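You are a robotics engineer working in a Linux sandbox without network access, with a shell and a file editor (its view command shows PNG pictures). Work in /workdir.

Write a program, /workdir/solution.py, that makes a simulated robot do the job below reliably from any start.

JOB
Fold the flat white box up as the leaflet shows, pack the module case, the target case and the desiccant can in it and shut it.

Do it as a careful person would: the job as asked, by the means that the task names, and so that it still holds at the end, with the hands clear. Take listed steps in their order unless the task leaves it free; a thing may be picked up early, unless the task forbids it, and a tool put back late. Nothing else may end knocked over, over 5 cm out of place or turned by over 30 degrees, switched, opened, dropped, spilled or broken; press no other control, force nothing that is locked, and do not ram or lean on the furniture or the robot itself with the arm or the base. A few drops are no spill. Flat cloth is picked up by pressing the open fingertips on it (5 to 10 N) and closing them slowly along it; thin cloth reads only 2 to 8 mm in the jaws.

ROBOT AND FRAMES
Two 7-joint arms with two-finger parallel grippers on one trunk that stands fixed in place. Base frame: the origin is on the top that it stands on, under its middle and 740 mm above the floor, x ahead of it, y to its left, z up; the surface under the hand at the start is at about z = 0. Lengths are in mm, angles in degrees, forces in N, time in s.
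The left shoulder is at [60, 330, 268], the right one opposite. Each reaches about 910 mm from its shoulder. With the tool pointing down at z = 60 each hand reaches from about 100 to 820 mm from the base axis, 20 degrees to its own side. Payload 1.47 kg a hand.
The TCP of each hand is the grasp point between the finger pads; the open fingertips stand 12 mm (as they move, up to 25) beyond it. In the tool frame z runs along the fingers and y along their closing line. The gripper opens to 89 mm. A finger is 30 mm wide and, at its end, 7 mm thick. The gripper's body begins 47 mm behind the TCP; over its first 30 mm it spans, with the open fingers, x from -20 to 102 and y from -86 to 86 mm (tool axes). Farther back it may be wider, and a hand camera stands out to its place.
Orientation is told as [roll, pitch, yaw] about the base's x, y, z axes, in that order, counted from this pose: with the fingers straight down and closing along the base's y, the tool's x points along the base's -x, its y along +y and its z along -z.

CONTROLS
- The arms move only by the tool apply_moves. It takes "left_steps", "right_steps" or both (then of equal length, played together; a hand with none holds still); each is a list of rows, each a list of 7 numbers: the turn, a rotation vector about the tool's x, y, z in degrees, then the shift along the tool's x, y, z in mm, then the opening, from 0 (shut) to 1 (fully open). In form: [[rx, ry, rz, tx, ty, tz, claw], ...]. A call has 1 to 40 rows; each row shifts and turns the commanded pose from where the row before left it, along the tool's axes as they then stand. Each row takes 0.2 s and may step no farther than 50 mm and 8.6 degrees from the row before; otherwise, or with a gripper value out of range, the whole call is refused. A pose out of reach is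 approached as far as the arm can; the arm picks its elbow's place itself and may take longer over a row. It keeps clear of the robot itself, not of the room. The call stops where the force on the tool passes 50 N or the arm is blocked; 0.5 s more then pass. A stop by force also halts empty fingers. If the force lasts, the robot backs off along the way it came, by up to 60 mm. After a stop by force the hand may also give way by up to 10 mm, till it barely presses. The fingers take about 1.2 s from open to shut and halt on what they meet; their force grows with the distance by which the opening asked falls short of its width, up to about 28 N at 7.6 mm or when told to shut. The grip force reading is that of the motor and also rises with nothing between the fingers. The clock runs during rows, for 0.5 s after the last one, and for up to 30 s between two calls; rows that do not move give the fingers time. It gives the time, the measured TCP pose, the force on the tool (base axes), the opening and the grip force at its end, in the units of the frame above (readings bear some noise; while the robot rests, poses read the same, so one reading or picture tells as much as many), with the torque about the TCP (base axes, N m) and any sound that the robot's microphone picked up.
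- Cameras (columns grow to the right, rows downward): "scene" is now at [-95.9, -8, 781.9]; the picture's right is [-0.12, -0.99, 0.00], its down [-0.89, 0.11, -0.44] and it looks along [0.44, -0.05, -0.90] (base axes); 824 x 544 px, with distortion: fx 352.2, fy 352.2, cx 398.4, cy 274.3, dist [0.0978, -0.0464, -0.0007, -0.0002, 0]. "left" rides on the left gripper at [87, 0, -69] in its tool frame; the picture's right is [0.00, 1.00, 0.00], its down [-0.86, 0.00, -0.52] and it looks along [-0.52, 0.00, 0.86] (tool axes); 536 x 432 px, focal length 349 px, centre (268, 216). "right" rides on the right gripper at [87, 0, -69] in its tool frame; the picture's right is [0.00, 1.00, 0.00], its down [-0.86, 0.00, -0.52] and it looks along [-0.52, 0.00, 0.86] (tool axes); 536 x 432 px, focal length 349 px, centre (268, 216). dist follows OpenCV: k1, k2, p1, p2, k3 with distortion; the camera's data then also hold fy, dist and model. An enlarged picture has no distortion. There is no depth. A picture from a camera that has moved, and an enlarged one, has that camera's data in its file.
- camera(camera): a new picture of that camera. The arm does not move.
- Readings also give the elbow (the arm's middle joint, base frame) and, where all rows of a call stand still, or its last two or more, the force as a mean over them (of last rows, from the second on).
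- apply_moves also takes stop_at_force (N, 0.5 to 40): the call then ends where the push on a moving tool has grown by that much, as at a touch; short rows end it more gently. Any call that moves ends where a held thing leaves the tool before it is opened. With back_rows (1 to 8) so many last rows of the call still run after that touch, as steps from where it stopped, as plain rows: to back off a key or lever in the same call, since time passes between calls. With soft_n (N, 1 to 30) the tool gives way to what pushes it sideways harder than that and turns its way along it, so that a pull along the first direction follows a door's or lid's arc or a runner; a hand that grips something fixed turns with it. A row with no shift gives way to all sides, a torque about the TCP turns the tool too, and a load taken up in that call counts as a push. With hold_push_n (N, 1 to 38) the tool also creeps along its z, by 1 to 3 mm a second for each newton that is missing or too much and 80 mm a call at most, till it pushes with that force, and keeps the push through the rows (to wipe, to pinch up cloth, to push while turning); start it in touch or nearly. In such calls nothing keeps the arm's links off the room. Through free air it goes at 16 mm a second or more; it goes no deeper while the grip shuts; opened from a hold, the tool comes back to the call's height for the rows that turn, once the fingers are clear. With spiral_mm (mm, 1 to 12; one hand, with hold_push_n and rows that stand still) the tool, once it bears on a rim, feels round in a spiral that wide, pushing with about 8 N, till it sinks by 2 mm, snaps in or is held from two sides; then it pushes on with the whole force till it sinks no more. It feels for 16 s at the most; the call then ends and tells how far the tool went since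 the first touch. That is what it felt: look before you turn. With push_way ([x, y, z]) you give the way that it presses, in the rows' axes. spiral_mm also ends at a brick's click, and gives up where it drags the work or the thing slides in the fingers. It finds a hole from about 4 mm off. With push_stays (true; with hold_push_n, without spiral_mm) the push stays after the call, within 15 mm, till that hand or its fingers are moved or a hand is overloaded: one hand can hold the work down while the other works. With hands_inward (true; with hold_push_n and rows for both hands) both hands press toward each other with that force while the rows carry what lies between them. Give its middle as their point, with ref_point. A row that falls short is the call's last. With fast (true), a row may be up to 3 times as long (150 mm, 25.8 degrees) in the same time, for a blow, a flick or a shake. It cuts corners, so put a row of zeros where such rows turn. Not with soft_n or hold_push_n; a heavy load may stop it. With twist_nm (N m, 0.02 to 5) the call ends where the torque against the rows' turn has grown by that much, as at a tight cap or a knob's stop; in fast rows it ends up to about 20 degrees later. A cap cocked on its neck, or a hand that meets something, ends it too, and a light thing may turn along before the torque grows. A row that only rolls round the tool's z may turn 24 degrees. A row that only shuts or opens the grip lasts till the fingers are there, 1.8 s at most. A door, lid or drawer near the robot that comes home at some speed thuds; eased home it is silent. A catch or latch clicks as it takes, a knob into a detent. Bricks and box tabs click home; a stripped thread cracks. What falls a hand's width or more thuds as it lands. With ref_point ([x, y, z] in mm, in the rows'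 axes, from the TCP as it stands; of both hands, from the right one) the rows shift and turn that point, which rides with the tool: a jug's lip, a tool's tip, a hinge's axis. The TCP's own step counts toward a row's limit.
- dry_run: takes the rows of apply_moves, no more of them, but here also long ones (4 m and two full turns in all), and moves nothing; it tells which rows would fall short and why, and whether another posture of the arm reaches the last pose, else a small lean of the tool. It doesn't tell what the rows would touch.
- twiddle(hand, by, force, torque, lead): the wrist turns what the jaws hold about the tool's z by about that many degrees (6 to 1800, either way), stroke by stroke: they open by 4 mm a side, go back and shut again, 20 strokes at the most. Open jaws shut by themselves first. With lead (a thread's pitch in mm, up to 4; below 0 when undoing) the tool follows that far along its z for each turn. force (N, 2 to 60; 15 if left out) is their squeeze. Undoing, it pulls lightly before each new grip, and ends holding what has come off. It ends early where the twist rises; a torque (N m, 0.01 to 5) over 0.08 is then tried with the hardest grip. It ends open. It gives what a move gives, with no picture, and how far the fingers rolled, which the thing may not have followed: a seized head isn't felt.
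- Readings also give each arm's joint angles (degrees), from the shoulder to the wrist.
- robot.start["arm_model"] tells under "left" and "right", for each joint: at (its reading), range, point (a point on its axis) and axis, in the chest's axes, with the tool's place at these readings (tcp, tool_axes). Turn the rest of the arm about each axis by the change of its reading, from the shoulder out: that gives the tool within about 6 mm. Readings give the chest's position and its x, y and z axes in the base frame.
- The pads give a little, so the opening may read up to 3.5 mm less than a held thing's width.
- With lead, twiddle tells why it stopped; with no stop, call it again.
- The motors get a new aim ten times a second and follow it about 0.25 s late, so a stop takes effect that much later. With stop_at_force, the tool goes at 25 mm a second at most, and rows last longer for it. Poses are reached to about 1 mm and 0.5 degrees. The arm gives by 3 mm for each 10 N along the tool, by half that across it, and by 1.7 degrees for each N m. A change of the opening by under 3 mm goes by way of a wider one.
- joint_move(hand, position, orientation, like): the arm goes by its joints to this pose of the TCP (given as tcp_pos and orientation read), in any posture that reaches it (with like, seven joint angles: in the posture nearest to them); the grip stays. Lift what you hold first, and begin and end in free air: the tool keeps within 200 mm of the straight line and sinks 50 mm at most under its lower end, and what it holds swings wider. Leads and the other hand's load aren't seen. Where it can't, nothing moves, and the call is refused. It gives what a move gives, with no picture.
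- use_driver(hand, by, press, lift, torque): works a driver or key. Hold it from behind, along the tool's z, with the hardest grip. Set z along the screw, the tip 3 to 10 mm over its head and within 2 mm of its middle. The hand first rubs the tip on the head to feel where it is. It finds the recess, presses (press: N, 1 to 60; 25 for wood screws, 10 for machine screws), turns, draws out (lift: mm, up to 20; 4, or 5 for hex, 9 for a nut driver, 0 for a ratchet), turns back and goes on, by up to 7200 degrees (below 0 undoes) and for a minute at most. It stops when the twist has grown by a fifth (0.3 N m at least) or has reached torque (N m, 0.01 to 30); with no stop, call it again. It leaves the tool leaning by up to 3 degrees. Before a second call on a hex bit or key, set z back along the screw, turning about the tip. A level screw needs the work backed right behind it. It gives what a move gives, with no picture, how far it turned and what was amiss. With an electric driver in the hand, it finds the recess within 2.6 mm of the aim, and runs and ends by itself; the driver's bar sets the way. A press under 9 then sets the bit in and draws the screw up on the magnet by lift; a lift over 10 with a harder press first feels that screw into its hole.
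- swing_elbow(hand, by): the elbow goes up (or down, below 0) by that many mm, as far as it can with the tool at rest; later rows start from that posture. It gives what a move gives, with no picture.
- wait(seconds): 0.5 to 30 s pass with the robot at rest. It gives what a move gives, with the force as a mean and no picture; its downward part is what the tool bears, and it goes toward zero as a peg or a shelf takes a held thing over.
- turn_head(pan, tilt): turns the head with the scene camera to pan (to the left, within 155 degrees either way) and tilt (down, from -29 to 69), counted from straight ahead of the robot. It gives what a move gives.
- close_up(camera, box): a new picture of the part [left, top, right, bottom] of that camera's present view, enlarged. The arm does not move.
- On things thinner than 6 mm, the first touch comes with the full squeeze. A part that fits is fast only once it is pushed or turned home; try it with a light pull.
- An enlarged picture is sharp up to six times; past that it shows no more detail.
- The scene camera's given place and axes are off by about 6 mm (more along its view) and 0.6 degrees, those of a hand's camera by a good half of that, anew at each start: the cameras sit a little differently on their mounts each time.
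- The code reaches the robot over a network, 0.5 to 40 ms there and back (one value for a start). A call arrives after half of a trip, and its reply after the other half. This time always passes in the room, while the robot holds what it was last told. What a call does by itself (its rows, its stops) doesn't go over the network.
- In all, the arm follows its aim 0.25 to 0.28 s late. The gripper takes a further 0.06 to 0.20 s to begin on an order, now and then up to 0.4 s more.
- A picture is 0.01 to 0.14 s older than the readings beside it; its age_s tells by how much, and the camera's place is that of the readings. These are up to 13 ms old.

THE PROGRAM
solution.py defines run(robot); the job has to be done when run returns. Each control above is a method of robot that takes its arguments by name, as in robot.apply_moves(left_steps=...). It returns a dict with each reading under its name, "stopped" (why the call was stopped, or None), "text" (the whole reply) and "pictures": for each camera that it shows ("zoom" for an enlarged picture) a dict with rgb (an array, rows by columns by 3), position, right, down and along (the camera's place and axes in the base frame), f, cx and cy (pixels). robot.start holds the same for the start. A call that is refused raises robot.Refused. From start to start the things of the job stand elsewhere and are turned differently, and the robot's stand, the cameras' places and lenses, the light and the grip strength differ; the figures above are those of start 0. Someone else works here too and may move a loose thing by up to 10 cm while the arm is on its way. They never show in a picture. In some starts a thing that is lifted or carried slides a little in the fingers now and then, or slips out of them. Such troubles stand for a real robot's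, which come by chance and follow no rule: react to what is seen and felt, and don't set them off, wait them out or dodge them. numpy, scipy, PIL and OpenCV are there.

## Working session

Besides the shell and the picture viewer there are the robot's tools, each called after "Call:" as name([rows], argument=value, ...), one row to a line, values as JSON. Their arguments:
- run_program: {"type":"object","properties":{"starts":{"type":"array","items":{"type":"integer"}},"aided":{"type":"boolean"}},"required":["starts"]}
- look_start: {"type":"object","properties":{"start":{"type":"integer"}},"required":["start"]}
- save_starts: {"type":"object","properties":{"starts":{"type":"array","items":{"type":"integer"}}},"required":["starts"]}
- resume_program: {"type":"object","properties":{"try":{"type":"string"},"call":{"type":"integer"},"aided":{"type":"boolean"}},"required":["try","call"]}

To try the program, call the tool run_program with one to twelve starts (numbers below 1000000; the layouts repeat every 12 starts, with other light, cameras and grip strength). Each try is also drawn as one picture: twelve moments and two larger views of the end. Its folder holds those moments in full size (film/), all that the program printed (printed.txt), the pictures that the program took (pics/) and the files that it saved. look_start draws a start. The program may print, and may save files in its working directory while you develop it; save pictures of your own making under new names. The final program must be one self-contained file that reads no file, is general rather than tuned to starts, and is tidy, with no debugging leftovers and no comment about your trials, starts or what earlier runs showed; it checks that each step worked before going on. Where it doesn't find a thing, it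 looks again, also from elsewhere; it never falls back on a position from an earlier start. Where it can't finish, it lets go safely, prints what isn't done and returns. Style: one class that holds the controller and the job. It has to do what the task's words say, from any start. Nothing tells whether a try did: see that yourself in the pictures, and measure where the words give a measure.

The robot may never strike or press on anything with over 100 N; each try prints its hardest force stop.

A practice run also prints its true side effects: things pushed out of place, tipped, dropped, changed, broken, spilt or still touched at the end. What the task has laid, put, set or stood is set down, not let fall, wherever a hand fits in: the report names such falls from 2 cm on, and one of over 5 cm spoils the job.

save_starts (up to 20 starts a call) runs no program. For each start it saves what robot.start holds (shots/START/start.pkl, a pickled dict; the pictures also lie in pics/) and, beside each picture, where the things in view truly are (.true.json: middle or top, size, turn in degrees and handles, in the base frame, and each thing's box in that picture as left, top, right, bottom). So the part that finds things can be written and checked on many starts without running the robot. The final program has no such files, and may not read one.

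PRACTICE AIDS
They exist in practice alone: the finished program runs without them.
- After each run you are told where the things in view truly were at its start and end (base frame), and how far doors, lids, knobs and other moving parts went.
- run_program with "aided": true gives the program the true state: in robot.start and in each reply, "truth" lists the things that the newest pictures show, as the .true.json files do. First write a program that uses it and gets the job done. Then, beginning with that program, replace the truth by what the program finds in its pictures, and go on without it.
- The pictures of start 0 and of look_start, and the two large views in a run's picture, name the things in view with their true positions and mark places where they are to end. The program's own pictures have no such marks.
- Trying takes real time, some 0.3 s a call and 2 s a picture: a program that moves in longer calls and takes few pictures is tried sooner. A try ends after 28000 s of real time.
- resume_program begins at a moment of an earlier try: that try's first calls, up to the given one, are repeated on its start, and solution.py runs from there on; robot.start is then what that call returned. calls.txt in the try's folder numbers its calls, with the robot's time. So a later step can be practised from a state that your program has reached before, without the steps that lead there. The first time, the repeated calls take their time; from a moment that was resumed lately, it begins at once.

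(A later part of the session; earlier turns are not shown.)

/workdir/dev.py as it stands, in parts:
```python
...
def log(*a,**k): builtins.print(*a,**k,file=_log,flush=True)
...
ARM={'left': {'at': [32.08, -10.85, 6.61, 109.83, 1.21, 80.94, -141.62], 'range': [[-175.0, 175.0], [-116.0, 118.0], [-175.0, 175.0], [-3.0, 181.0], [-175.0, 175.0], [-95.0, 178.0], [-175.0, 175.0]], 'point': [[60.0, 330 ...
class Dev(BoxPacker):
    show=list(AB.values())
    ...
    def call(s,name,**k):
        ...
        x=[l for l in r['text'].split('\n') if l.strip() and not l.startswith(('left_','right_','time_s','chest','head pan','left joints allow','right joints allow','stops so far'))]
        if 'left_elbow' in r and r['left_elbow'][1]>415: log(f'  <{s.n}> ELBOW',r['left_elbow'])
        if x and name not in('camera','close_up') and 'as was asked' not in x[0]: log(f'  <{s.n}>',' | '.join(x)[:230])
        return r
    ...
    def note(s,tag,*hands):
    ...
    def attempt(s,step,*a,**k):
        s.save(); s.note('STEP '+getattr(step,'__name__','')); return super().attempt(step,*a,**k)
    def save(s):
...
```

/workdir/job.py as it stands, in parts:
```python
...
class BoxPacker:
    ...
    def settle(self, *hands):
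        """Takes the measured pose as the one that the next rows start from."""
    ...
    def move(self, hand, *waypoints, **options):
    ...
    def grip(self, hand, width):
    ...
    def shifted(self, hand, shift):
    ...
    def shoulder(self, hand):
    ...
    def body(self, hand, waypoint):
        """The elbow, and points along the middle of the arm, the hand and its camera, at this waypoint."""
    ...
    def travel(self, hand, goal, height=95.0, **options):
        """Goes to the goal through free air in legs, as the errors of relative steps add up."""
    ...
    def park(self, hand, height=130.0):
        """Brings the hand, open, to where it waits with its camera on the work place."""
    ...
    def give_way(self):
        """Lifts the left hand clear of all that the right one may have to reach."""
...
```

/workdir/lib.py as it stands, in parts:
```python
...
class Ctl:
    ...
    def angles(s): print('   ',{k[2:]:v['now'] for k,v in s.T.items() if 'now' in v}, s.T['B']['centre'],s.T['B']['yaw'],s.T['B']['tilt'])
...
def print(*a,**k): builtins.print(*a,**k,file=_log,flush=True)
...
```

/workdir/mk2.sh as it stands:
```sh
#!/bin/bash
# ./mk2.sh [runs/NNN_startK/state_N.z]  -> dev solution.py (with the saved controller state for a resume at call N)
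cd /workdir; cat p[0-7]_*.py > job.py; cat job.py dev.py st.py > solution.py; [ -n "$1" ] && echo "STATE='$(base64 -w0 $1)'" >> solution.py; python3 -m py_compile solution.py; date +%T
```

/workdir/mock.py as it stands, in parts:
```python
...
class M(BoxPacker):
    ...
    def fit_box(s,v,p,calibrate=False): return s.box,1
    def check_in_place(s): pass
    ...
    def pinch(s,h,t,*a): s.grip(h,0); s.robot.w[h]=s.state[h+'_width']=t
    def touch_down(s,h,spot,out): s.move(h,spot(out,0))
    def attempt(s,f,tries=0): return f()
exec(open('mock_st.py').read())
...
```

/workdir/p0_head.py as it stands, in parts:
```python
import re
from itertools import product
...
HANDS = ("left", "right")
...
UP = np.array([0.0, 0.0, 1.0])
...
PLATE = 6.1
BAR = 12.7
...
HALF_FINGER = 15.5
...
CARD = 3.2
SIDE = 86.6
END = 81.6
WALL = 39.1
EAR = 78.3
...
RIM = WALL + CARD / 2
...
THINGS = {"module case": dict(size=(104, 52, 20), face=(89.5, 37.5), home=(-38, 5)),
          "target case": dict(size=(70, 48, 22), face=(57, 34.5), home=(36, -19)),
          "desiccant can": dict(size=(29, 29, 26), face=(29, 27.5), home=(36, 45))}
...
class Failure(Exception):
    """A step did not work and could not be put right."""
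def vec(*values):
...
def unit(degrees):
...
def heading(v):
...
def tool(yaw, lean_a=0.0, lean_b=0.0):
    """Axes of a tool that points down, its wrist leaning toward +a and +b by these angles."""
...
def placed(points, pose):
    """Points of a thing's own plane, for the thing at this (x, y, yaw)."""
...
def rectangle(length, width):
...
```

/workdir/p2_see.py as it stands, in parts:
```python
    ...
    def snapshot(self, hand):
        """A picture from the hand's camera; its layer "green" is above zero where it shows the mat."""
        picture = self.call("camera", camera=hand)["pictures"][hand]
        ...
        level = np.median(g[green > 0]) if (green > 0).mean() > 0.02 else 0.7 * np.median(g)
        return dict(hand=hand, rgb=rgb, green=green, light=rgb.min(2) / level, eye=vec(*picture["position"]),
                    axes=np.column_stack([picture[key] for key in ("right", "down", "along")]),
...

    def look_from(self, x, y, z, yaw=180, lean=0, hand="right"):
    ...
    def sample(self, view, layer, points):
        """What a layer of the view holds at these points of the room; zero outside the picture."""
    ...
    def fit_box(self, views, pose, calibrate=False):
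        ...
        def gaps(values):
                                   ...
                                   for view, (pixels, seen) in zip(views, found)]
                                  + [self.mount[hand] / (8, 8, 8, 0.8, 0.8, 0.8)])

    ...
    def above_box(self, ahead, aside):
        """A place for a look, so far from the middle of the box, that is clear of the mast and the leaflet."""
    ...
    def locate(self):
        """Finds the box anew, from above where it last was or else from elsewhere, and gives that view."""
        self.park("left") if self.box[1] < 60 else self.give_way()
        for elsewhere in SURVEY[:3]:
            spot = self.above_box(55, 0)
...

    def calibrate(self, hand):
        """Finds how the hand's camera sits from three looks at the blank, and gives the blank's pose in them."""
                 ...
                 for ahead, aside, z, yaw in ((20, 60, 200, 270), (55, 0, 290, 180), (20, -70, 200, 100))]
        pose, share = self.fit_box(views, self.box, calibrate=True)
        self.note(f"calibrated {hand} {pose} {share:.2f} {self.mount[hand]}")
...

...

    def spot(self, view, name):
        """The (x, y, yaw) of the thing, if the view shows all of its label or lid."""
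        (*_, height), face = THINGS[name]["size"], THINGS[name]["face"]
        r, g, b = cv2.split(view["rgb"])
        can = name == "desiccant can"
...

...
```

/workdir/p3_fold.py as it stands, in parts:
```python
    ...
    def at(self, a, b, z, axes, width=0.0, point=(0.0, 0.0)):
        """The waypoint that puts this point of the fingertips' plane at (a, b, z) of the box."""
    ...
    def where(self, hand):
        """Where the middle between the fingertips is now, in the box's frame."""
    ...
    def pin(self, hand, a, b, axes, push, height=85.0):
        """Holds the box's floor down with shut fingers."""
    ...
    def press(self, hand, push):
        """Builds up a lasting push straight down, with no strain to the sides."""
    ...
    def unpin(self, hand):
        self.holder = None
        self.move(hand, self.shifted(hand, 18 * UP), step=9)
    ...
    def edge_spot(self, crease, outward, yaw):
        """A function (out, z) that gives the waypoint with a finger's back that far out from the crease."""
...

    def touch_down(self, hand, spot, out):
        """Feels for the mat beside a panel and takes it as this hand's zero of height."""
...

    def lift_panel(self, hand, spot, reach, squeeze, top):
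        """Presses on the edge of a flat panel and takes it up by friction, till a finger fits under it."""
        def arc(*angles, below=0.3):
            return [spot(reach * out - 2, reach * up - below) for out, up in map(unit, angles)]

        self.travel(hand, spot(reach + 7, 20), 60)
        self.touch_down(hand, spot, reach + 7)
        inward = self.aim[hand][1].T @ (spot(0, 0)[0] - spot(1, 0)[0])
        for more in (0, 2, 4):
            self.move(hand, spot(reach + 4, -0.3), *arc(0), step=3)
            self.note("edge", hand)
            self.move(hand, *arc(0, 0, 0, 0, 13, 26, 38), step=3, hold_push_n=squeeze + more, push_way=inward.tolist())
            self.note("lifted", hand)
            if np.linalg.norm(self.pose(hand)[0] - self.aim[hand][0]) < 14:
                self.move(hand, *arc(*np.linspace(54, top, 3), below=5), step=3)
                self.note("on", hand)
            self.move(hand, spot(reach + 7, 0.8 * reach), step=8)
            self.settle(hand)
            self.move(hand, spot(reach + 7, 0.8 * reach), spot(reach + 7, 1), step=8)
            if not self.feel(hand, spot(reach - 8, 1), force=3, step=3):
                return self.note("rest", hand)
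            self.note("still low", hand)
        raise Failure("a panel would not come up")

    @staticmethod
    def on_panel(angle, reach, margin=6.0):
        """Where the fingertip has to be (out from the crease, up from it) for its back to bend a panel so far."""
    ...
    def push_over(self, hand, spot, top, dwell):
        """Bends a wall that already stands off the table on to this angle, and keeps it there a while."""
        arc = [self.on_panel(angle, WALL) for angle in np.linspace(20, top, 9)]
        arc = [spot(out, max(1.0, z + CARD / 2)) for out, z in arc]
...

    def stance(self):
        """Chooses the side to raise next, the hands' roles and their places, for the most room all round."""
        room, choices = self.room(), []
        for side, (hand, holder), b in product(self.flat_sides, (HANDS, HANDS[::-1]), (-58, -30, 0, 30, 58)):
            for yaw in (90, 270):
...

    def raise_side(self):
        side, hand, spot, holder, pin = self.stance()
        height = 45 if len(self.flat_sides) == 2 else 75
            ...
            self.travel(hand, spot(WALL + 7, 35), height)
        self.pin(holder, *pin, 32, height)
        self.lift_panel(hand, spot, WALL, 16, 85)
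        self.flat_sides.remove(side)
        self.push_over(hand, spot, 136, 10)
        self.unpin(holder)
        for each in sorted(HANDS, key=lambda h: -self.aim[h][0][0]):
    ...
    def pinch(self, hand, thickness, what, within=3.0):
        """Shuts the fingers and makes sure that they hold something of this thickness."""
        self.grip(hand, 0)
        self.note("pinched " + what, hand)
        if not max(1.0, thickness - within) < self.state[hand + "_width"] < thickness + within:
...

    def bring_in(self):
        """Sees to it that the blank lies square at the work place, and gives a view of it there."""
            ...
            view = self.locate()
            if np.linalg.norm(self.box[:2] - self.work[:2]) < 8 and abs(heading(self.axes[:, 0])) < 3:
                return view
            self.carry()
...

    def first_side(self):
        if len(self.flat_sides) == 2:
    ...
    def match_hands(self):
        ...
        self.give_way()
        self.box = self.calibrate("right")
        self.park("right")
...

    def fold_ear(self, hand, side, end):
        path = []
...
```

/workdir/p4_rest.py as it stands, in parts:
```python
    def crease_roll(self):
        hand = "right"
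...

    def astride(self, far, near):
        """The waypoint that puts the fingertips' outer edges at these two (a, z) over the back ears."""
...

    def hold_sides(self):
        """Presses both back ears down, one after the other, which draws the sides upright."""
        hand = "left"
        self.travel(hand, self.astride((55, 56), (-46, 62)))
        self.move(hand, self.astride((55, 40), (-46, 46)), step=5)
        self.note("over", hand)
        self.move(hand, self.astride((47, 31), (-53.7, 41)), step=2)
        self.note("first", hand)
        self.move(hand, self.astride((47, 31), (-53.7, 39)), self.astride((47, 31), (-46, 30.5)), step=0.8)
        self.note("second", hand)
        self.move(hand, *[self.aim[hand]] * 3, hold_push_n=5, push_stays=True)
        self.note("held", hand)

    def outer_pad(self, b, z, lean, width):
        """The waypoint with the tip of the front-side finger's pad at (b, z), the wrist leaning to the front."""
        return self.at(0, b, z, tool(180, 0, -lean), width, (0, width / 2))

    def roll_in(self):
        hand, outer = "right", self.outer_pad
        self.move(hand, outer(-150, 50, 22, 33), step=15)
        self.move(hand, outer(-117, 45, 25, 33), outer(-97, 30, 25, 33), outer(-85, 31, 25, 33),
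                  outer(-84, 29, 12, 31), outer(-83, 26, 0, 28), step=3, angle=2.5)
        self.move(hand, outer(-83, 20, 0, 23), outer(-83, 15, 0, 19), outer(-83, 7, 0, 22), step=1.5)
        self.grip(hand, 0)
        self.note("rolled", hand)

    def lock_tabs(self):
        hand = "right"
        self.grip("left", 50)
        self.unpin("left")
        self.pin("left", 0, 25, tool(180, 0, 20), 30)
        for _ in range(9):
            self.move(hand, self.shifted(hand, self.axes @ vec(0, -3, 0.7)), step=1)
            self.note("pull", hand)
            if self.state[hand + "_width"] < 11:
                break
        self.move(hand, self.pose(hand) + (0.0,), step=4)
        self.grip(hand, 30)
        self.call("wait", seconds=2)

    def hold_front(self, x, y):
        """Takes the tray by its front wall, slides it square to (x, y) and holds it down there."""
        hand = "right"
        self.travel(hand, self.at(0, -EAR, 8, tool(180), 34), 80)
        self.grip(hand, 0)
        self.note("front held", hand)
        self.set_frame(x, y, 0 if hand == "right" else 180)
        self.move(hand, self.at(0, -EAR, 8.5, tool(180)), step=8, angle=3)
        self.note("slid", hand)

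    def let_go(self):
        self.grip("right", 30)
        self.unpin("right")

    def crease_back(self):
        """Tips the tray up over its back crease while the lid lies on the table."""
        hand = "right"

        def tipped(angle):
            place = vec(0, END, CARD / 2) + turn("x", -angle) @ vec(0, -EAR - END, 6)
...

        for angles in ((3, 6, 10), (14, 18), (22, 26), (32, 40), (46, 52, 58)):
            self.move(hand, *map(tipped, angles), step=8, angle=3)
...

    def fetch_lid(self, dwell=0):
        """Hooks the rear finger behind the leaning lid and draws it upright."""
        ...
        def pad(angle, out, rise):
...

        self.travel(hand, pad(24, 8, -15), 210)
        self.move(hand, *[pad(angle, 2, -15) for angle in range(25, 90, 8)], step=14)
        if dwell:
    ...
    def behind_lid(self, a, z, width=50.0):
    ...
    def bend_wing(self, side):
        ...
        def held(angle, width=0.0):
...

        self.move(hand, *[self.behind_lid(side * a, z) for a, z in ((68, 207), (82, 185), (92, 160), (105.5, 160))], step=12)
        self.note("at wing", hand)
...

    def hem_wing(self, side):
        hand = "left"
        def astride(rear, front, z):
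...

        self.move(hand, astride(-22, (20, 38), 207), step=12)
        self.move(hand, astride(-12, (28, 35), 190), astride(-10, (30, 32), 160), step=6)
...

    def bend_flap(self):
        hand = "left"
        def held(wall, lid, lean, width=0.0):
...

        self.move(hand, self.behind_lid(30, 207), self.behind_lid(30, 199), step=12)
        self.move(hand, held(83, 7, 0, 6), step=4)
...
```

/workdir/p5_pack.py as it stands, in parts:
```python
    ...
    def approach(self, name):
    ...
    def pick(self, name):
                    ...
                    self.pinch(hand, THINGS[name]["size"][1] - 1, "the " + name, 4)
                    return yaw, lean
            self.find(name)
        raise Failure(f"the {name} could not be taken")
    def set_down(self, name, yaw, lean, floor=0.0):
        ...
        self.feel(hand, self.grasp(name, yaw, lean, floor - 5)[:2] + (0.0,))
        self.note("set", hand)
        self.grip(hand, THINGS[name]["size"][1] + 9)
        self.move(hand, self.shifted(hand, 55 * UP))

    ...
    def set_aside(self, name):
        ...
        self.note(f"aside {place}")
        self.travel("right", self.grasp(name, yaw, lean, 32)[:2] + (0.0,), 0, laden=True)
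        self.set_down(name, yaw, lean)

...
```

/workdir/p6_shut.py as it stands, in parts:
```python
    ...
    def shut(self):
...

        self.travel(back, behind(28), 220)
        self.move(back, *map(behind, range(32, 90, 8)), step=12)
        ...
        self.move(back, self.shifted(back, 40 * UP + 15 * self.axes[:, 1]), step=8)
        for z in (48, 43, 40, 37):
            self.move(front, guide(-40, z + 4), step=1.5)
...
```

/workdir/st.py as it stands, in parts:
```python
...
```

View /workdir/pics/m.png

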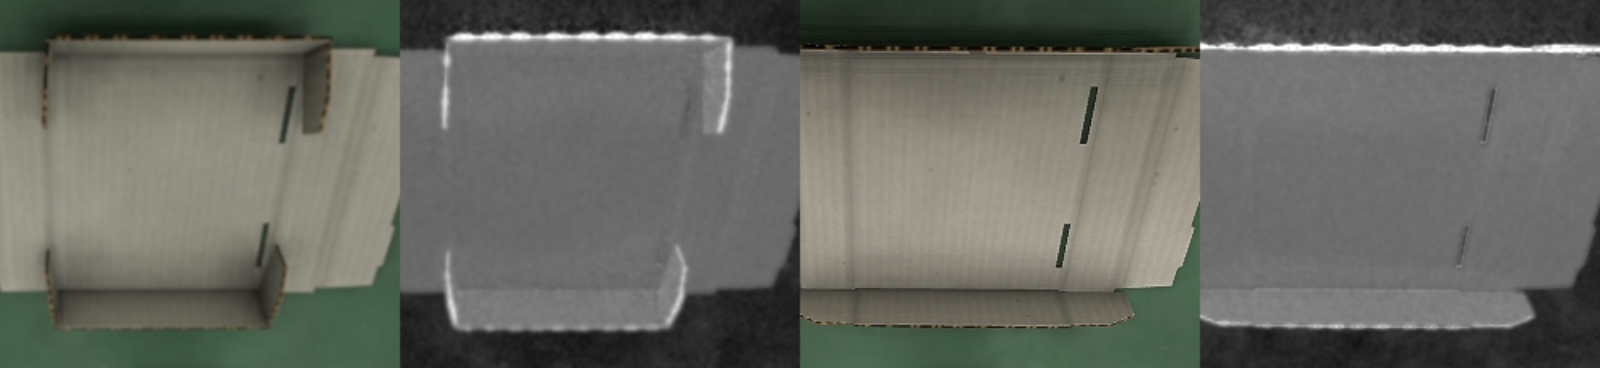

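```bash
cd /workdir && python3 - <<'E'
def sub(s,a,b,new):
    i=s.index(a); j=s.index(b,i) if b else len(s); return s[:i]+new+s[j:]
s=open('p2_see.py').read()
s=s.replace('''        return dict(hand=hand, rgb=rgb, green=green, light=rgb.min(2) / level, eye''','''        cut = cv2.morphologyEx(np.log(r / b), cv2.MORPH_TOPHAT, np.ones((11, 11)))
        return dict(hand=hand, rgb=rgb, green=green, cut=cut, light=rgb.min(2) / level, eye''').replace('''its layer "green" is above zero where it shows the mat."""''','''"green" is above zero on the mat, "cut" on the card's brown edges."""''')
s=sub(s,"    def calibrate(",'        pose, share = self.fit_box(views, self.box, calibrate=True)','''    def calibrate(self, hand, views):
        """Finds how the hand's camera sits from these and more views of the blank, and gives the blank's pose."""
        for ahead, aside, yaw in ((20, 60, 270), (55, 40, 180), (55, -90, 180), (20, -70, 100)):
            views.append(self.look_from(*self.above_box(ahead, aside), 210, yaw, hand=hand))
''')
s=s.replace('self.box = self.calibrate("right")','self.box = self.calibrate("right", views)')
s=s.replace("self.mount[hand] / (8, 8, 8, 0.8, 0.8, 0.8)","self.mount[hand] / (4, 4, 4, 0.4, 0.4, 0.4)")
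s=s.replace('''    def spot(self, view, name):
        """The (x, y, yaw) of the thing, if the view shows all of its label or lid."""
        (*_, height), face = THINGS[name]["size"], THINGS[name]["face"]
''','''    def fold_angle(self, view, edge, angles):
        """That one of the angles at which the points edge(angle) of the box lie on a cut edge; 0 if there is none."""
        points = np.array([edge(angle) for angle in angles]) @ self.axes.T + (*self.box[:2], 0)
        scores = self.sample(view, "cut", points).mean(1)
        self.note(f"angle {angles[scores.argmax()]} {scores.max():.2f} {np.median(scores):.2f}")
        return angles[scores.argmax()] if scores.max() > 0.06 else 0

    def shows_mat(self, view, start, end):
        """Whether the view has the mat behind this line of the box's frame."""
        points = np.linspace(start, end, 15) @ self.axes.T + (*self.box[:2], 0)
        return np.mean(self.sample(view, "green", points) > 0) > 0.6

    def spot(self, view, name, floor=0.0):
        """The (x, y, yaw) of the thing, if the view shows all of its label or lid."""
        height, face = floor + THINGS[name]["size"][2], THINGS[name]["face"]
''')
s=s.replace('''        self.park("left") if self.box[1] < 60 else self.give_way()
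''','''        if self.box[1] > 60:
            self.give_way()
''')
open('p2_see.py','w').write(s)

s=open('p3_fold.py').read()
s=sub(s,"    def touch_down(","    @staticmethod\n    def on_panel",'''    def lift_panel(self, hand, spot, reach, squeeze, top):
        """Presses on the edge of a flat panel, so many mm too far, and takes it up by friction to this angle."""
        outward = spot(1, 0)[0] - spot(0, 0)[0]
        self.travel(hand, spot(reach + 8, 20), 75)
        for more in (0, 1, 2, 2):
            self.move(hand, spot(reach + 8, 20), spot(reach + 8, 4), step=8)
            if not self.feel(hand, spot(reach + 8, -5)) or self.where(hand)[2] > 2:
                raise Failure("the mat was not felt beside the panel")
            self.move(hand, spot(reach + 7, -1.4), spot(reach - 4, -1.4), step=3)
            self.note("edge", hand)
            depth = squeeze + more - (self.pose(hand)[0] - spot(reach, 0)[0]) @ outward
            arc = [spot(*reach * unit(angle) - (depth, below)) for angle, below in
                   [(0, 1.4)] * 3 + [(13, 1), (26, 1), (38, 1.5), (54, 5), (top / 2 + 27, 5), (top, 5)]]
            self.move(hand, *arc, step=2.5)
            self.note("on", hand)
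            bent = self.force(hand) @ outward > 2
            self.move(hand, spot(reach + 8, 0.8 * reach), step=8)
            self.settle(hand)
            if bent:
                return
        raise Failure("a panel would not come up")

''')
s=s.replace('''        arc = [self.on_panel(angle, WALL)''','''        self.move(hand, spot(WALL + 8, 20), spot(WALL + 6, 1.5), step=10)
        arc = [self.on_panel(angle, WALL)''')
s=s.replace("def stance(self):","def stance(self, sides):").replace("product(self.flat_sides, (HANDS","product(sides, (HANDS").replace("Chooses the side to raise next,","Chooses which of the sides to raise,")
s=s.replace("def raise_side(self):","def raise_side(self, sides):").replace("= self.stance()","= self.stance(sides)")
s=s.replace('''        self.pin(holder, *pin, 32, height)
        self.lift_panel(hand, spot, WALL, 16, 85)
        self.flat_sides.remove(side)
        self.push_over(hand, spot, 136, 10)
''','''        self.pin(holder, *pin, 30, height)
        if side in self.flat_sides:
            self.lift_panel(hand, spot, WALL, 10.5, 85)
            self.flat_sides.remove(side)
        self.push_over(hand, spot, 141, 10)
''')
s=sub(s,"    def first_side(","    def fold_ear(",'''    def side_angle(self, view, side, first=-60, last=60):
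        def edge(angle):
            a, z = WALL * unit(angle) + (SIDE, CARD / 2)
            return np.linspace((side * a, first, z), (side * a, last, z), 30)
        return self.fold_angle(view, edge, range(50, 110))

    def match_hands(self):
        """Has the left hand look at the blank too, so that both hands agree on where it is."""
        for hand in HANDS[::-1]:
            self.park(hand)
        shift = placed((0, 60), self.box) - placed((0, 60), self.calibrate("left", []))
        if np.linalg.norm(shift) > 7:
            self.mount["left"] = np.zeros(6)
            raise Failure("the hands do not agree on where the blank is")
        self.bias["left"][:2] += shift
        self.settle("left")

    def fold_sides(self):
        if len(self.flat_sides) == 2:
            self.raise_side(self.flat_sides)
        for _ in range(4):
            view = self.bring_in()
            if not self.mount["left"].any():
                self.match_hands()
            low = self.flat_sides or [side for side in (1, -1) if self.side_angle(view, side) < 73]
            if not low:
                return
            self.raise_side(low)
        raise Failure("the sides do not stay up")

''')
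s=sub(s,"    def fold_ear(",None,'''    def ear_angle(self, view, side, end):
        tilt = self.side_angle(view, side, 30 * end, 75 * end)

        def edge(angle):
            out, up = np.array([(10, 15, 20, 25, 30, 35, 40), (37, 37, 37, 37, 35.5, 33.5, 31)])[..., None]
            a, z = (up * unit(tilt) + out * unit(angle)[1] * unit(tilt + 90) + (SIDE, CARD / 2)).T
            return np.column_stack([side * a, end * (EAR + out * unit(angle)[0]), z])
        return self.fold_angle(view, edge, range(0, 140, 2))

    def fold_ear(self, hand, side, end):
        path = []
        for angle, lean in np.linspace((-30, 9), (146, 0), 10):
            axes = tool(180 + 80 * end) if side > 0 else tool(180 + 45 * end, lean / 3, -lean * end)
            along, normal = vec(-side, end) * unit(90 - angle), vec(side, end) * unit(angle)
            reach = max(np.array([(HALF_FINGER, PLATE), (8, BAR)]) @ np.abs(normal @ axes[:2, :2]))
            place = vec(side * (SIDE + 2), end * EAR) + 32 * along + (reach + CARD / 2 - 1) * normal
            path.append(self.at(*place, 9, axes))
        self.travel(hand, path[0], 76)
        self.move(hand, *path, step=6)
        self.note("ear", hand)
        self.call("wait", seconds=5)
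        self.move(hand, *path[:3:-1], step=10)

    def fold_ears(self, end):
        """Folds both ears in at the back (end 1) or at the front (end -1)."""
        hand, holder = HANDS[::end]
        self.hold_blank(holder, 12)
        unfolded = (-1, 1)
        for _ in range(3):
            for side in unfolded:
                self.fold_ear(hand, side, end)
            view = self.look_from(*placed((45, 110 * end), self.box), 190, hand=hand)
            unfolded = [side for side in (-1, 1) if self.ear_angle(view, side, end) < 65]
            if not unfolded:
                return
        raise Failure("the ears do not stay in")

    def hold_blank(self, hand, push):
        """Has this hand hold the blank down from its own end, while the other one waits."""
        end = 1 if hand == "left" else -1
        if self.holder and self.holder[0] == hand:
            if self.holder[1] < 0.7 * push:
                self.press(hand, push)
            return
        if self.holder:
            self.unpin(self.holder[0])
        elif self.astray():
            self.bring_in()
        self.park(HANDS[::end][1], 80)
        self.pin(hand, 0, 25 * end, tool(180, 0, 19 * end), push)

''')
s=s.replace('''            if np.linalg.norm(self.box[:2] - self.work[:2]) < 8 and abs(heading(self.axes[:, 0])) < 3:
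''','''            if not self.astray():
''').replace('''    def bring_in(self):''','''    def astray(self):
        return np.linalg.norm(self.box[:2] - self.work[:2]) > 8 or abs(heading(self.axes[:, 0])) > 3

    def bring_in(self):''')
open('p3_fold.py','w').write(s)

s=open('p4_rest.py').read()
s=sub(s,"    def crease_roll(","    def astride(self",'''    # ---------------------------------------------------------------- the front wall

    def crease_roll(self):
        """Bends the inner wall up, as a handle to raise the front wall by."""
        hand, spot = "right", self.edge_spot(vec(0, -END - WALL), vec(0, -1), 180)
        self.hold_blank("left", 28)
        if self.flat_front:
            self.lift_panel(hand, spot, 43, 7.5, 70)
            self.flat_front = False
        self.travel(hand, spot(52, 2), 0)
        self.move(hand, *[spot(*p) for p in ((30, 9), (14, 7), (6, 8), (0, 9), (-8, 10.5))], step=3)
        self.note("low", hand)
        if self.force(hand) @ self.axes[:, 1] > -2:
            raise Failure("the inner wall did not bend")
        self.call("wait", seconds=4)
        self.move(hand, spot(25, 20), spot(30, 60), step=10)

    def raise_front(self):
        hand, spot = "right", self.edge_spot(vec(0, -END), vec(0, -1), 180)
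        self.hold_blank("left", 28)
        self.travel(hand, self.at(0, -121, 56, tool(180), 50), 0)
        self.move(hand, self.at(0, -122, 24, tool(180), 50), step=10)
        self.grip(hand, 5)
        self.pinch(hand, CARD, "the inner wall")
        lifts = [self.at(0, *vec(-END, CARD / 2) + WALL * unit(180 - 5 * lean) + 22 * unit(90 - lean),
                         tool(180, 0, lean)) for lean in (4, 8, 12)]
        self.move(hand, *lifts, step=4, angle=2)
        self.note("raise", hand)
        self.grip(hand, 50)
        self.move(hand, self.at(0, -100, 76, tool(180), 50), spot(WALL + 12, 70), step=10)
        self.push_over(hand, spot, 96, 5)

''')
s=sub(s,"    def hold_sides(","    def outer_pad",'''    def hold_sides(self):
        """Presses both back ears down, one after the other, which draws the sides upright."""
        hand = "left"
        self.travel(hand, self.astride((55, 56), (-46, 62)))
        self.move(hand, self.astride((55, 40), (-46, 46)), step=5)
        self.move(hand, self.astride((47, 31), (-53.7, 41)), step=2)
        self.note("first", hand)
        self.move(hand, self.astride((47, 31), (-53.7, 39)), self.astride((47, 31), (-46, 30.5)), step=0.8)
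        self.note("second", hand)
        self.move(hand, *[self.aim[hand]] * 3, hold_push_n=5, push_stays=True)
        self.note("held", hand)
        if self.where(hand)[2] < 22:
            raise Failure("the fingers missed the back ears")

''')
s=sub(s,"    def roll_in(","        def tipped(",'''    def roll_in(self):
        """Rolls the inner wall over the front ears and ends with both walls between the fingers."""
        hand, outer = "right", self.outer_pad
        self.travel(hand, outer(-160, 50, 10, 33))
        if self.holder:
            self.unpin("left")
        self.hold_sides()
        self.move(hand, outer(-150, 50, 22, 33), step=15)
        self.move(hand, outer(-117, 45, 25, 33), outer(-97, 30, 25, 33), outer(-85, 31, 25, 33),
                  outer(-84, 29, 12, 31), outer(-83, 26, 0, 28), step=3, angle=2.5)
        self.note("rolling", hand)
        self.move(hand, outer(-83, 20, 0, 23), outer(-83, 15, 0, 19), outer(-83, 7, 0, 22), step=1.5)
        self.pinch(hand, 20, "the rolled wall", 12)

    def lock_front(self):
        """Rolls the inner wall in and draws it on till its tabs drop into their slots."""
        hand = "right"
        self.roll_in()
        self.grip("left", 50)
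        self.unpin("left")
        self.pin("left", 0, 25, tool(180, 0, 20), 30)
        for _ in range(9):
            self.move(hand, self.shifted(hand, self.axes @ vec(0, -3, 0.7)), step=1)
            if self.state[hand + "_width"] < 11:
                break
        self.note(f"pull {_}", hand)
        self.move(hand, self.pose(hand) + (0.0,), step=4)
        self.grip(hand, 30)
        self.call("wait", seconds=1.5)
        self.move(hand, self.shifted(hand, 50 * UP))
        self.unpin("left")
        self.park("left")
        if not self.shows_mat(self.locate(), (-50, -END - 9, RIM), (50, -END - 9, RIM)):
            raise Failure("the front wall did not lock")
        self.tray = True

    # ---------------------------------------------------------------- the lid

    def hold_front(self, x, y):
        """Takes the tray by its front wall, slides it square to (x, y) and keeps hold of it."""
        hand = "right"
        self.travel(hand, self.at(0, -EAR, 55, tool(180), 34), 80)
        self.check_in_place()
        if self.feel(hand, self.at(0, -EAR, 30, tool(180), 34), force=5, step=5):
            raise Failure("the fingers did not go over the front wall")
        self.move(hand, self.at(0, -EAR, 8, tool(180), 34), step=10)
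        self.pinch(hand, 3 * CARD, "the front wall")
        self.box = vec(x, y, 0)
        self.move(hand, self.at(0, -EAR, 8.5, tool(180)), step=8, angle=3)
        self.note("slid", hand)

    def let_go(self):
        self.grip("right", 30)
        self.move("right", self.shifted("right", 45 * UP))

    def slide_tray(self, x, y):
        """Sees to it that the tray stands square at (x, y), and gives a view of it there."""
        for _ in range(4):
            if np.linalg.norm(self.box[:2] - (x, y)) > 12 or abs(heading(self.axes[:, 0])) > 4:
                self.hold_front(x, y)
                self.let_go()
            view = self.locate()
            if np.linalg.norm(self.box[:2] - (x, y)) <= 12 and abs(heading(self.axes[:, 0])) <= 4:
                return view
        raise Failure("the tray could not be slid into place")

    def crease_back(self):
        """Tips the tray up over its back crease while the lid lies on the table."""
        hand = "right"

''')
s=sub(s,"        for angles in ((3, 6, 10)","    def fetch_lid",'''        self.hold_front(*self.work[:2] + LID_SHIFT)
        self.move(hand, *map(tipped, (3, 6, 10, 14, 18, 22, 26, 32, 40, 46, 52, 58)), step=7, angle=3)
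        self.note("tipped", hand)
        self.call("wait", seconds=4)
        self.move(hand, *map(tipped, range(54, -1, -6)), step=12, angle=4)
        self.note("back", hand)
        if self.state[hand + "_width"] < 2 * CARD:
            raise Failure("the tray slipped from the fingers")
        self.let_go()

''')
s=s.replace('''        self.travel(hand, pad(24, 8, -15), 210)
''','''        if not self.holder:
            self.slide_tray(*self.work[:2] + LID_SHIFT)
            self.pin("right", 0, -35, tool(180, 0, -12), 22)
        self.travel(hand, pad(22, 8, -15), 210)
''')
s=sub(s,"        self.move(hand, *[self.behind_lid(side * a, z)","    def hem_wing",'''        self.fetch_lid(4 * (side > 0))
        beside = [self.behind_lid(side * a, z) for a, z in ((68, 207), (82, 185), (92, 160), (105.5, 160))]
        self.move(hand, *beside, step=12)
        self.move(hand, held(0, 6), step=4)
        self.pinch(hand, CARD, "the wing")
        self.move(hand, *map(held, np.linspace(14, 100, 7)), angle=6)
        self.note("twist", hand)
        self.call("wait", seconds=4)
        self.move(hand, held(85), held(65), angle=6)
        self.grip(hand, 25)
        self.move(hand, self.shifted(hand, 50 * UP))

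''')
s=sub(s,"        self.move(hand, astride(-22, (20, 38), 207)","    def bend_flap",'''        self.fetch_lid()
        self.move(hand, astride(-22, (20, 38), 207), step=12)
        self.move(hand, astride(-12, (28, 35), 190), astride(-10, (30, 32), 160), step=6)
        round_tip = (-10, (24, 17)), (-10, (12, 22)), (-12, (0, 25)), (-16, (-14, 21)), (-24, (-24, 10))
        for rear, front in round_tip:
            self.move(hand, astride(rear, front, 160), step=2, angle=4)
        self.pinch(hand, 2 * CARD, "the doubled wing", 2)
        self.call("wait", seconds=4)
        self.move(hand, astride(-16, (-14, 50), 160), step=3)
        self.move(hand, astride(-26, (-26, 50), 207), step=10)

''')
s=sub(s,'''        self.grip(hand, 0)
        self.note("flap held", hand)''',None,'''        self.pinch(hand, CARD, "the flap")
        self.move(hand, held(69, 7, 10), held(55, 7, 21), held(41, 7, 32), held(28, 5, 44), step=10)
        self.note("flap", hand)
        self.call("wait", seconds=4)
        if self.state[hand + "_width"] < 1:
            raise Failure("the flap slipped from the fingers")
        self.move(hand, held(40, 3, 17), step=10)
        self.grip(hand, 40)
        self.move(hand, self.shifted(hand, -45 * self.aim[hand][1][:, 2]))
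        self.park(hand, 200)
        self.unpin("right")

''')
s=s.replace('''        self.move(hand, self.behind_lid(30, 207), self.behind_lid(30, 199), step=12)''','''        if not self.holder:
            self.fetch_lid()
        self.move(hand, self.behind_lid(30, 207), self.behind_lid(30, 199), step=12)''')
open('p4_rest.py','w').write(s)

s=open('p5_pack.py').read()
s=s.replace('''                    return yaw, lean
''','''                    self.load = name, pose, yaw, lean
                    return yaw, lean
''')
s=s.replace('''        self.note("set", hand)
''','''        self.note("set", hand)
        self.load = None
''')
s+='''    def packed(self, view, name):
        """Whether the view shows the thing lying on the tray's floor, clear of the ways of the wings and the flap."""
        pose = self.spot(view, name, CARD)
        if pose is None:
            return False
        self.things[name] = pose
        corners = (placed(rectangle(*THINGS[name]["size"][:2]), pose) - self.box[:2]) @ self.axes[:2, :2]
        self.note(f"{name} at {corners.mean(0)} {pose[2]:.0f}")
        return np.all(np.abs(corners - (0, 6)) < (78, 71))

    def put_in(self, name):
        hand, base = "right", self.shoulder("right")[:2]
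        if self.approach(name)[1] < 0:
            self.set_aside(name)
        yaw, lean = self.pick(name)
        for place, turned, lift in ((base + 290 * unit(heading(self.things[name][:2] - base)), yaw, 33),
                                    (placed((36, -150), self.box), self.box[2] + 90, 48),
                                    (placed(THINGS[name]["home"], self.box), self.box[2] + 90, 48)):
            self.things[name] = vec(*place, turned)
            goal = self.grasp(name, turned, lean, lift)[:2] + (0.0,)
            self.travel(hand, goal, goal[0][2] - lift + 33, laden=True)
        self.check_in_place()
        self.set_down(name, turned, lean, CARD)

    def pack(self):
        for _ in range(len(THINGS) + 3):
            view = self.slide_tray(*PACKING)
            missing = [name for name in THINGS if not self.packed(view, name)]
            if not missing:
                return
            self.put_in(missing[0])
        raise Failure(f"the {missing[0]} does not lie in the tray")

'''
s=s.replace('''        self.travel("right", self.grasp(name, yaw, lean, 32)[:2] + (0.0,), 0, laden=True)
''','''        goal = self.grasp(name, yaw, lean, 33)[:2] + (0.0,)
        self.travel("right", goal, goal[0][2], laden=True)
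''')
open('p5_pack.py','w').write(s)

s=open('p6_shut.py').read()
s=s.replace('''        self.travel(back, behind(28), 220)''','''        self.hold_front(*PACKING)
        self.travel(back, behind(28), 190)''')
s=sub(s,"        for z in (48, 43, 40, 37):",None,'''        self.move(front, guide(-40, 47), step=1.5)
        self.note("down", front)
        self.call("wait", seconds=6)
        self.move(front, guide(-40, 70), step=6)
        self.park(back)
        view = self.look_from(*self.above_box(55, -60), 300)
        self.note(f"shut {self.shows_mat(view, (-50, -END - 9, RIM), (50, -END - 9, RIM))}")
        self.park(front)

''')
open('p6_shut.py','w').write(s)
s=open('p0_head.py').read()
s=s.replace("ASIDE =","LID_SHIFT = (12.0, -85.0)\nPACKING = (255.0, 0.0)\nASIDE =").replace("self.holder = None","self.holder = self.load = None")
open('p0_head.py','w').write(s)
s=open('dev.py').read()
s=s.replace('''        if 'left_elbow' in r and r['left_elbow'][1]>415: log(f'  <{s.n}> ELBOW',r['left_elbow'])
''','''        if 'left_elbow' in r and name!='camera':
            if r['left_elbow'][1]>418: log(f'  <{s.n}> ELBOW',r['left_elbow'])
            for h in HANDS:
                d=np.linalg.norm(s.body(h,s.pose(h)+(0,))[0]-r[h+'_elbow'])
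                if abs(d-DEV[h])>45: DEV[h]=d; log(f'  <{s.n}> swing {h} {d:.0f}',s.pose(h)[0],r[h+'_joint angles'])
''').replace("class Dev(","DEV={'left':0,'right':0}\nclass Dev(")
s=s.replace("[:230]",".replace('(the readings are from after the stop); the commanded pose is now the measured one','')[:200]")
s=s.replace("""s.note('STEP '+getattr(step,'__name__',''))""","""s.note(f"STEP {getattr(step,'__name__','')} {a}")""")
open('dev.py','w').write(s)
E
cat > p7_run.py <<'E'
    # ---------------------------------------------------------------- the job

    def withdraw(self):
        """Puts back what is being carried, lets go of everything and brings both hands clear."""
        self.holder = None
        self.settle(*HANDS)
        if self.load and self.state["right_width"] > 15:
            name, pose, yaw, lean = self.load
            self.things[name] = pose
            with suppress(Failure):
                self.travel("right", self.grasp(name, yaw, lean, 33)[:2] + (0.0,), 78)
                self.set_down(name, yaw, lean)
        self.load = None
        for hand in HANDS:
            with suppress(Failure):
                if 1 < self.state[hand + "_width"] < 70:
                    self.grip(hand, self.state[hand + "_width"] + 16)
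                self.move(hand, self.shifted(hand, 45 * UP), step=12)
        for hand in 2 * sorted(HANDS, key=lambda h: -self.aim[h][0][0]):
            with suppress(Failure):
                self.park(hand, self.aim[hand][0][2])

    def attempt(self, step, *args):
        """Does a step; if it goes wrong, lets go, finds the box again and begins the step anew."""
        for tried in range(TRIES):
            try:
                if tried and self.work is not None:
                    self.locate()
                return step(*args)
            except (Failure, self.robot.Refused) as trouble:
                self.note(f"TROUBLE {str(trouble)[:90]}", *HANDS)
                self.withdraw()
                if tried == TRIES - 1:
                    raise Failure(str(trouble)) from trouble

    def run(self):
        stages = {
            "finding the box and the things to pack": [(self.survey,), (self.clear_space,)],
            "folding the sides up": [(self.fold_sides,)],
            "folding the ears in": [(self.fold_ears, 1), (self.fold_ears, -1)],
            "raising the front wall": [(self.crease_roll,), (self.raise_front,)],
            "locking the front wall": [(self.lock_front,)],
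            "raising the lid": [(self.crease_back,)],
            "folding the wings and the flap": [(self.bend_wing, 1), (self.hem_wing, 1), (self.bend_wing, -1),
                                               (self.hem_wing, -1), (self.bend_flap,)],
            "packing": [(self.pack,)],
            "shutting the box": [(self.shut,)],
        }
        for done, steps in enumerate(stages.values()):
            try:
                for step in steps:
                    self.attempt(*step)
            except Failure as trouble:
                print(f"Stopped because {trouble}. Not done: {', '.join(list(stages)[done:])}.")
                return
        print("The box is folded, packed and shut.")

E
sed -i 's/^HANDS = .*/HANDS = ("left", "right")\nTRIES = 3/; s/^import re$/import re\nfrom contextlib import suppress/' p0_head.py
echo "def stage(c): c.run()" | tee st.py > mock_st.py
python3 - <<'E'
s=open('mock.py').read()
s=s.replace("    def touch_down(s,h,spot,out): s.move(h,spot(out,0))\n    def attempt(s,f,tries=0): return f()","""    def attempt(s,f,*a): return f(*a)
    def feel(s,h,w,force=2,step=1): s.move(h,w,step=min(5,step)); return force==2
    def force(s,h): return vec(*5*unit(heading(s.aim[h][0][:2]-s.box[:2])),30)
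    def fold_angle(s,v,e,a): e(80); return 80
    def shows_mat(s,*a): return True""")
open('mock.py','w').write(s)
E
./mk2.sh; (python3 mock.py 0 1 2 3 4 5 > m1.txt 2>&1 & python3 mock.py 6 7 8 9 10 11 > m2.txt 2>&1; wait); cat m1.txt m2.txt | awk '!s[$0]++'
```

```text
18:31:34
Traceback (most recent call last):
  File "/workdir/mock.py", line 58, in <module>
    r=Fake(); c=r.c=M(r); c.k=k; stage(c)
                                 ~~~~~^^^
  File "<string>", line 1, in stage
  File "<string>", line 1301, in run
  File "/workdir/mock.py", line 51, in attempt
    def attempt(s,f,*a): return f(*a)
                                ~^^^^
  File "/workdir/mock.py", line 44, in survey
    s.chart(V); s.calibrate('right')
                ~~~~~~~~~~~^^^^^^^^^
TypeError: BoxPacker.calibrate() missing 1 required positional argument: 'views'
```

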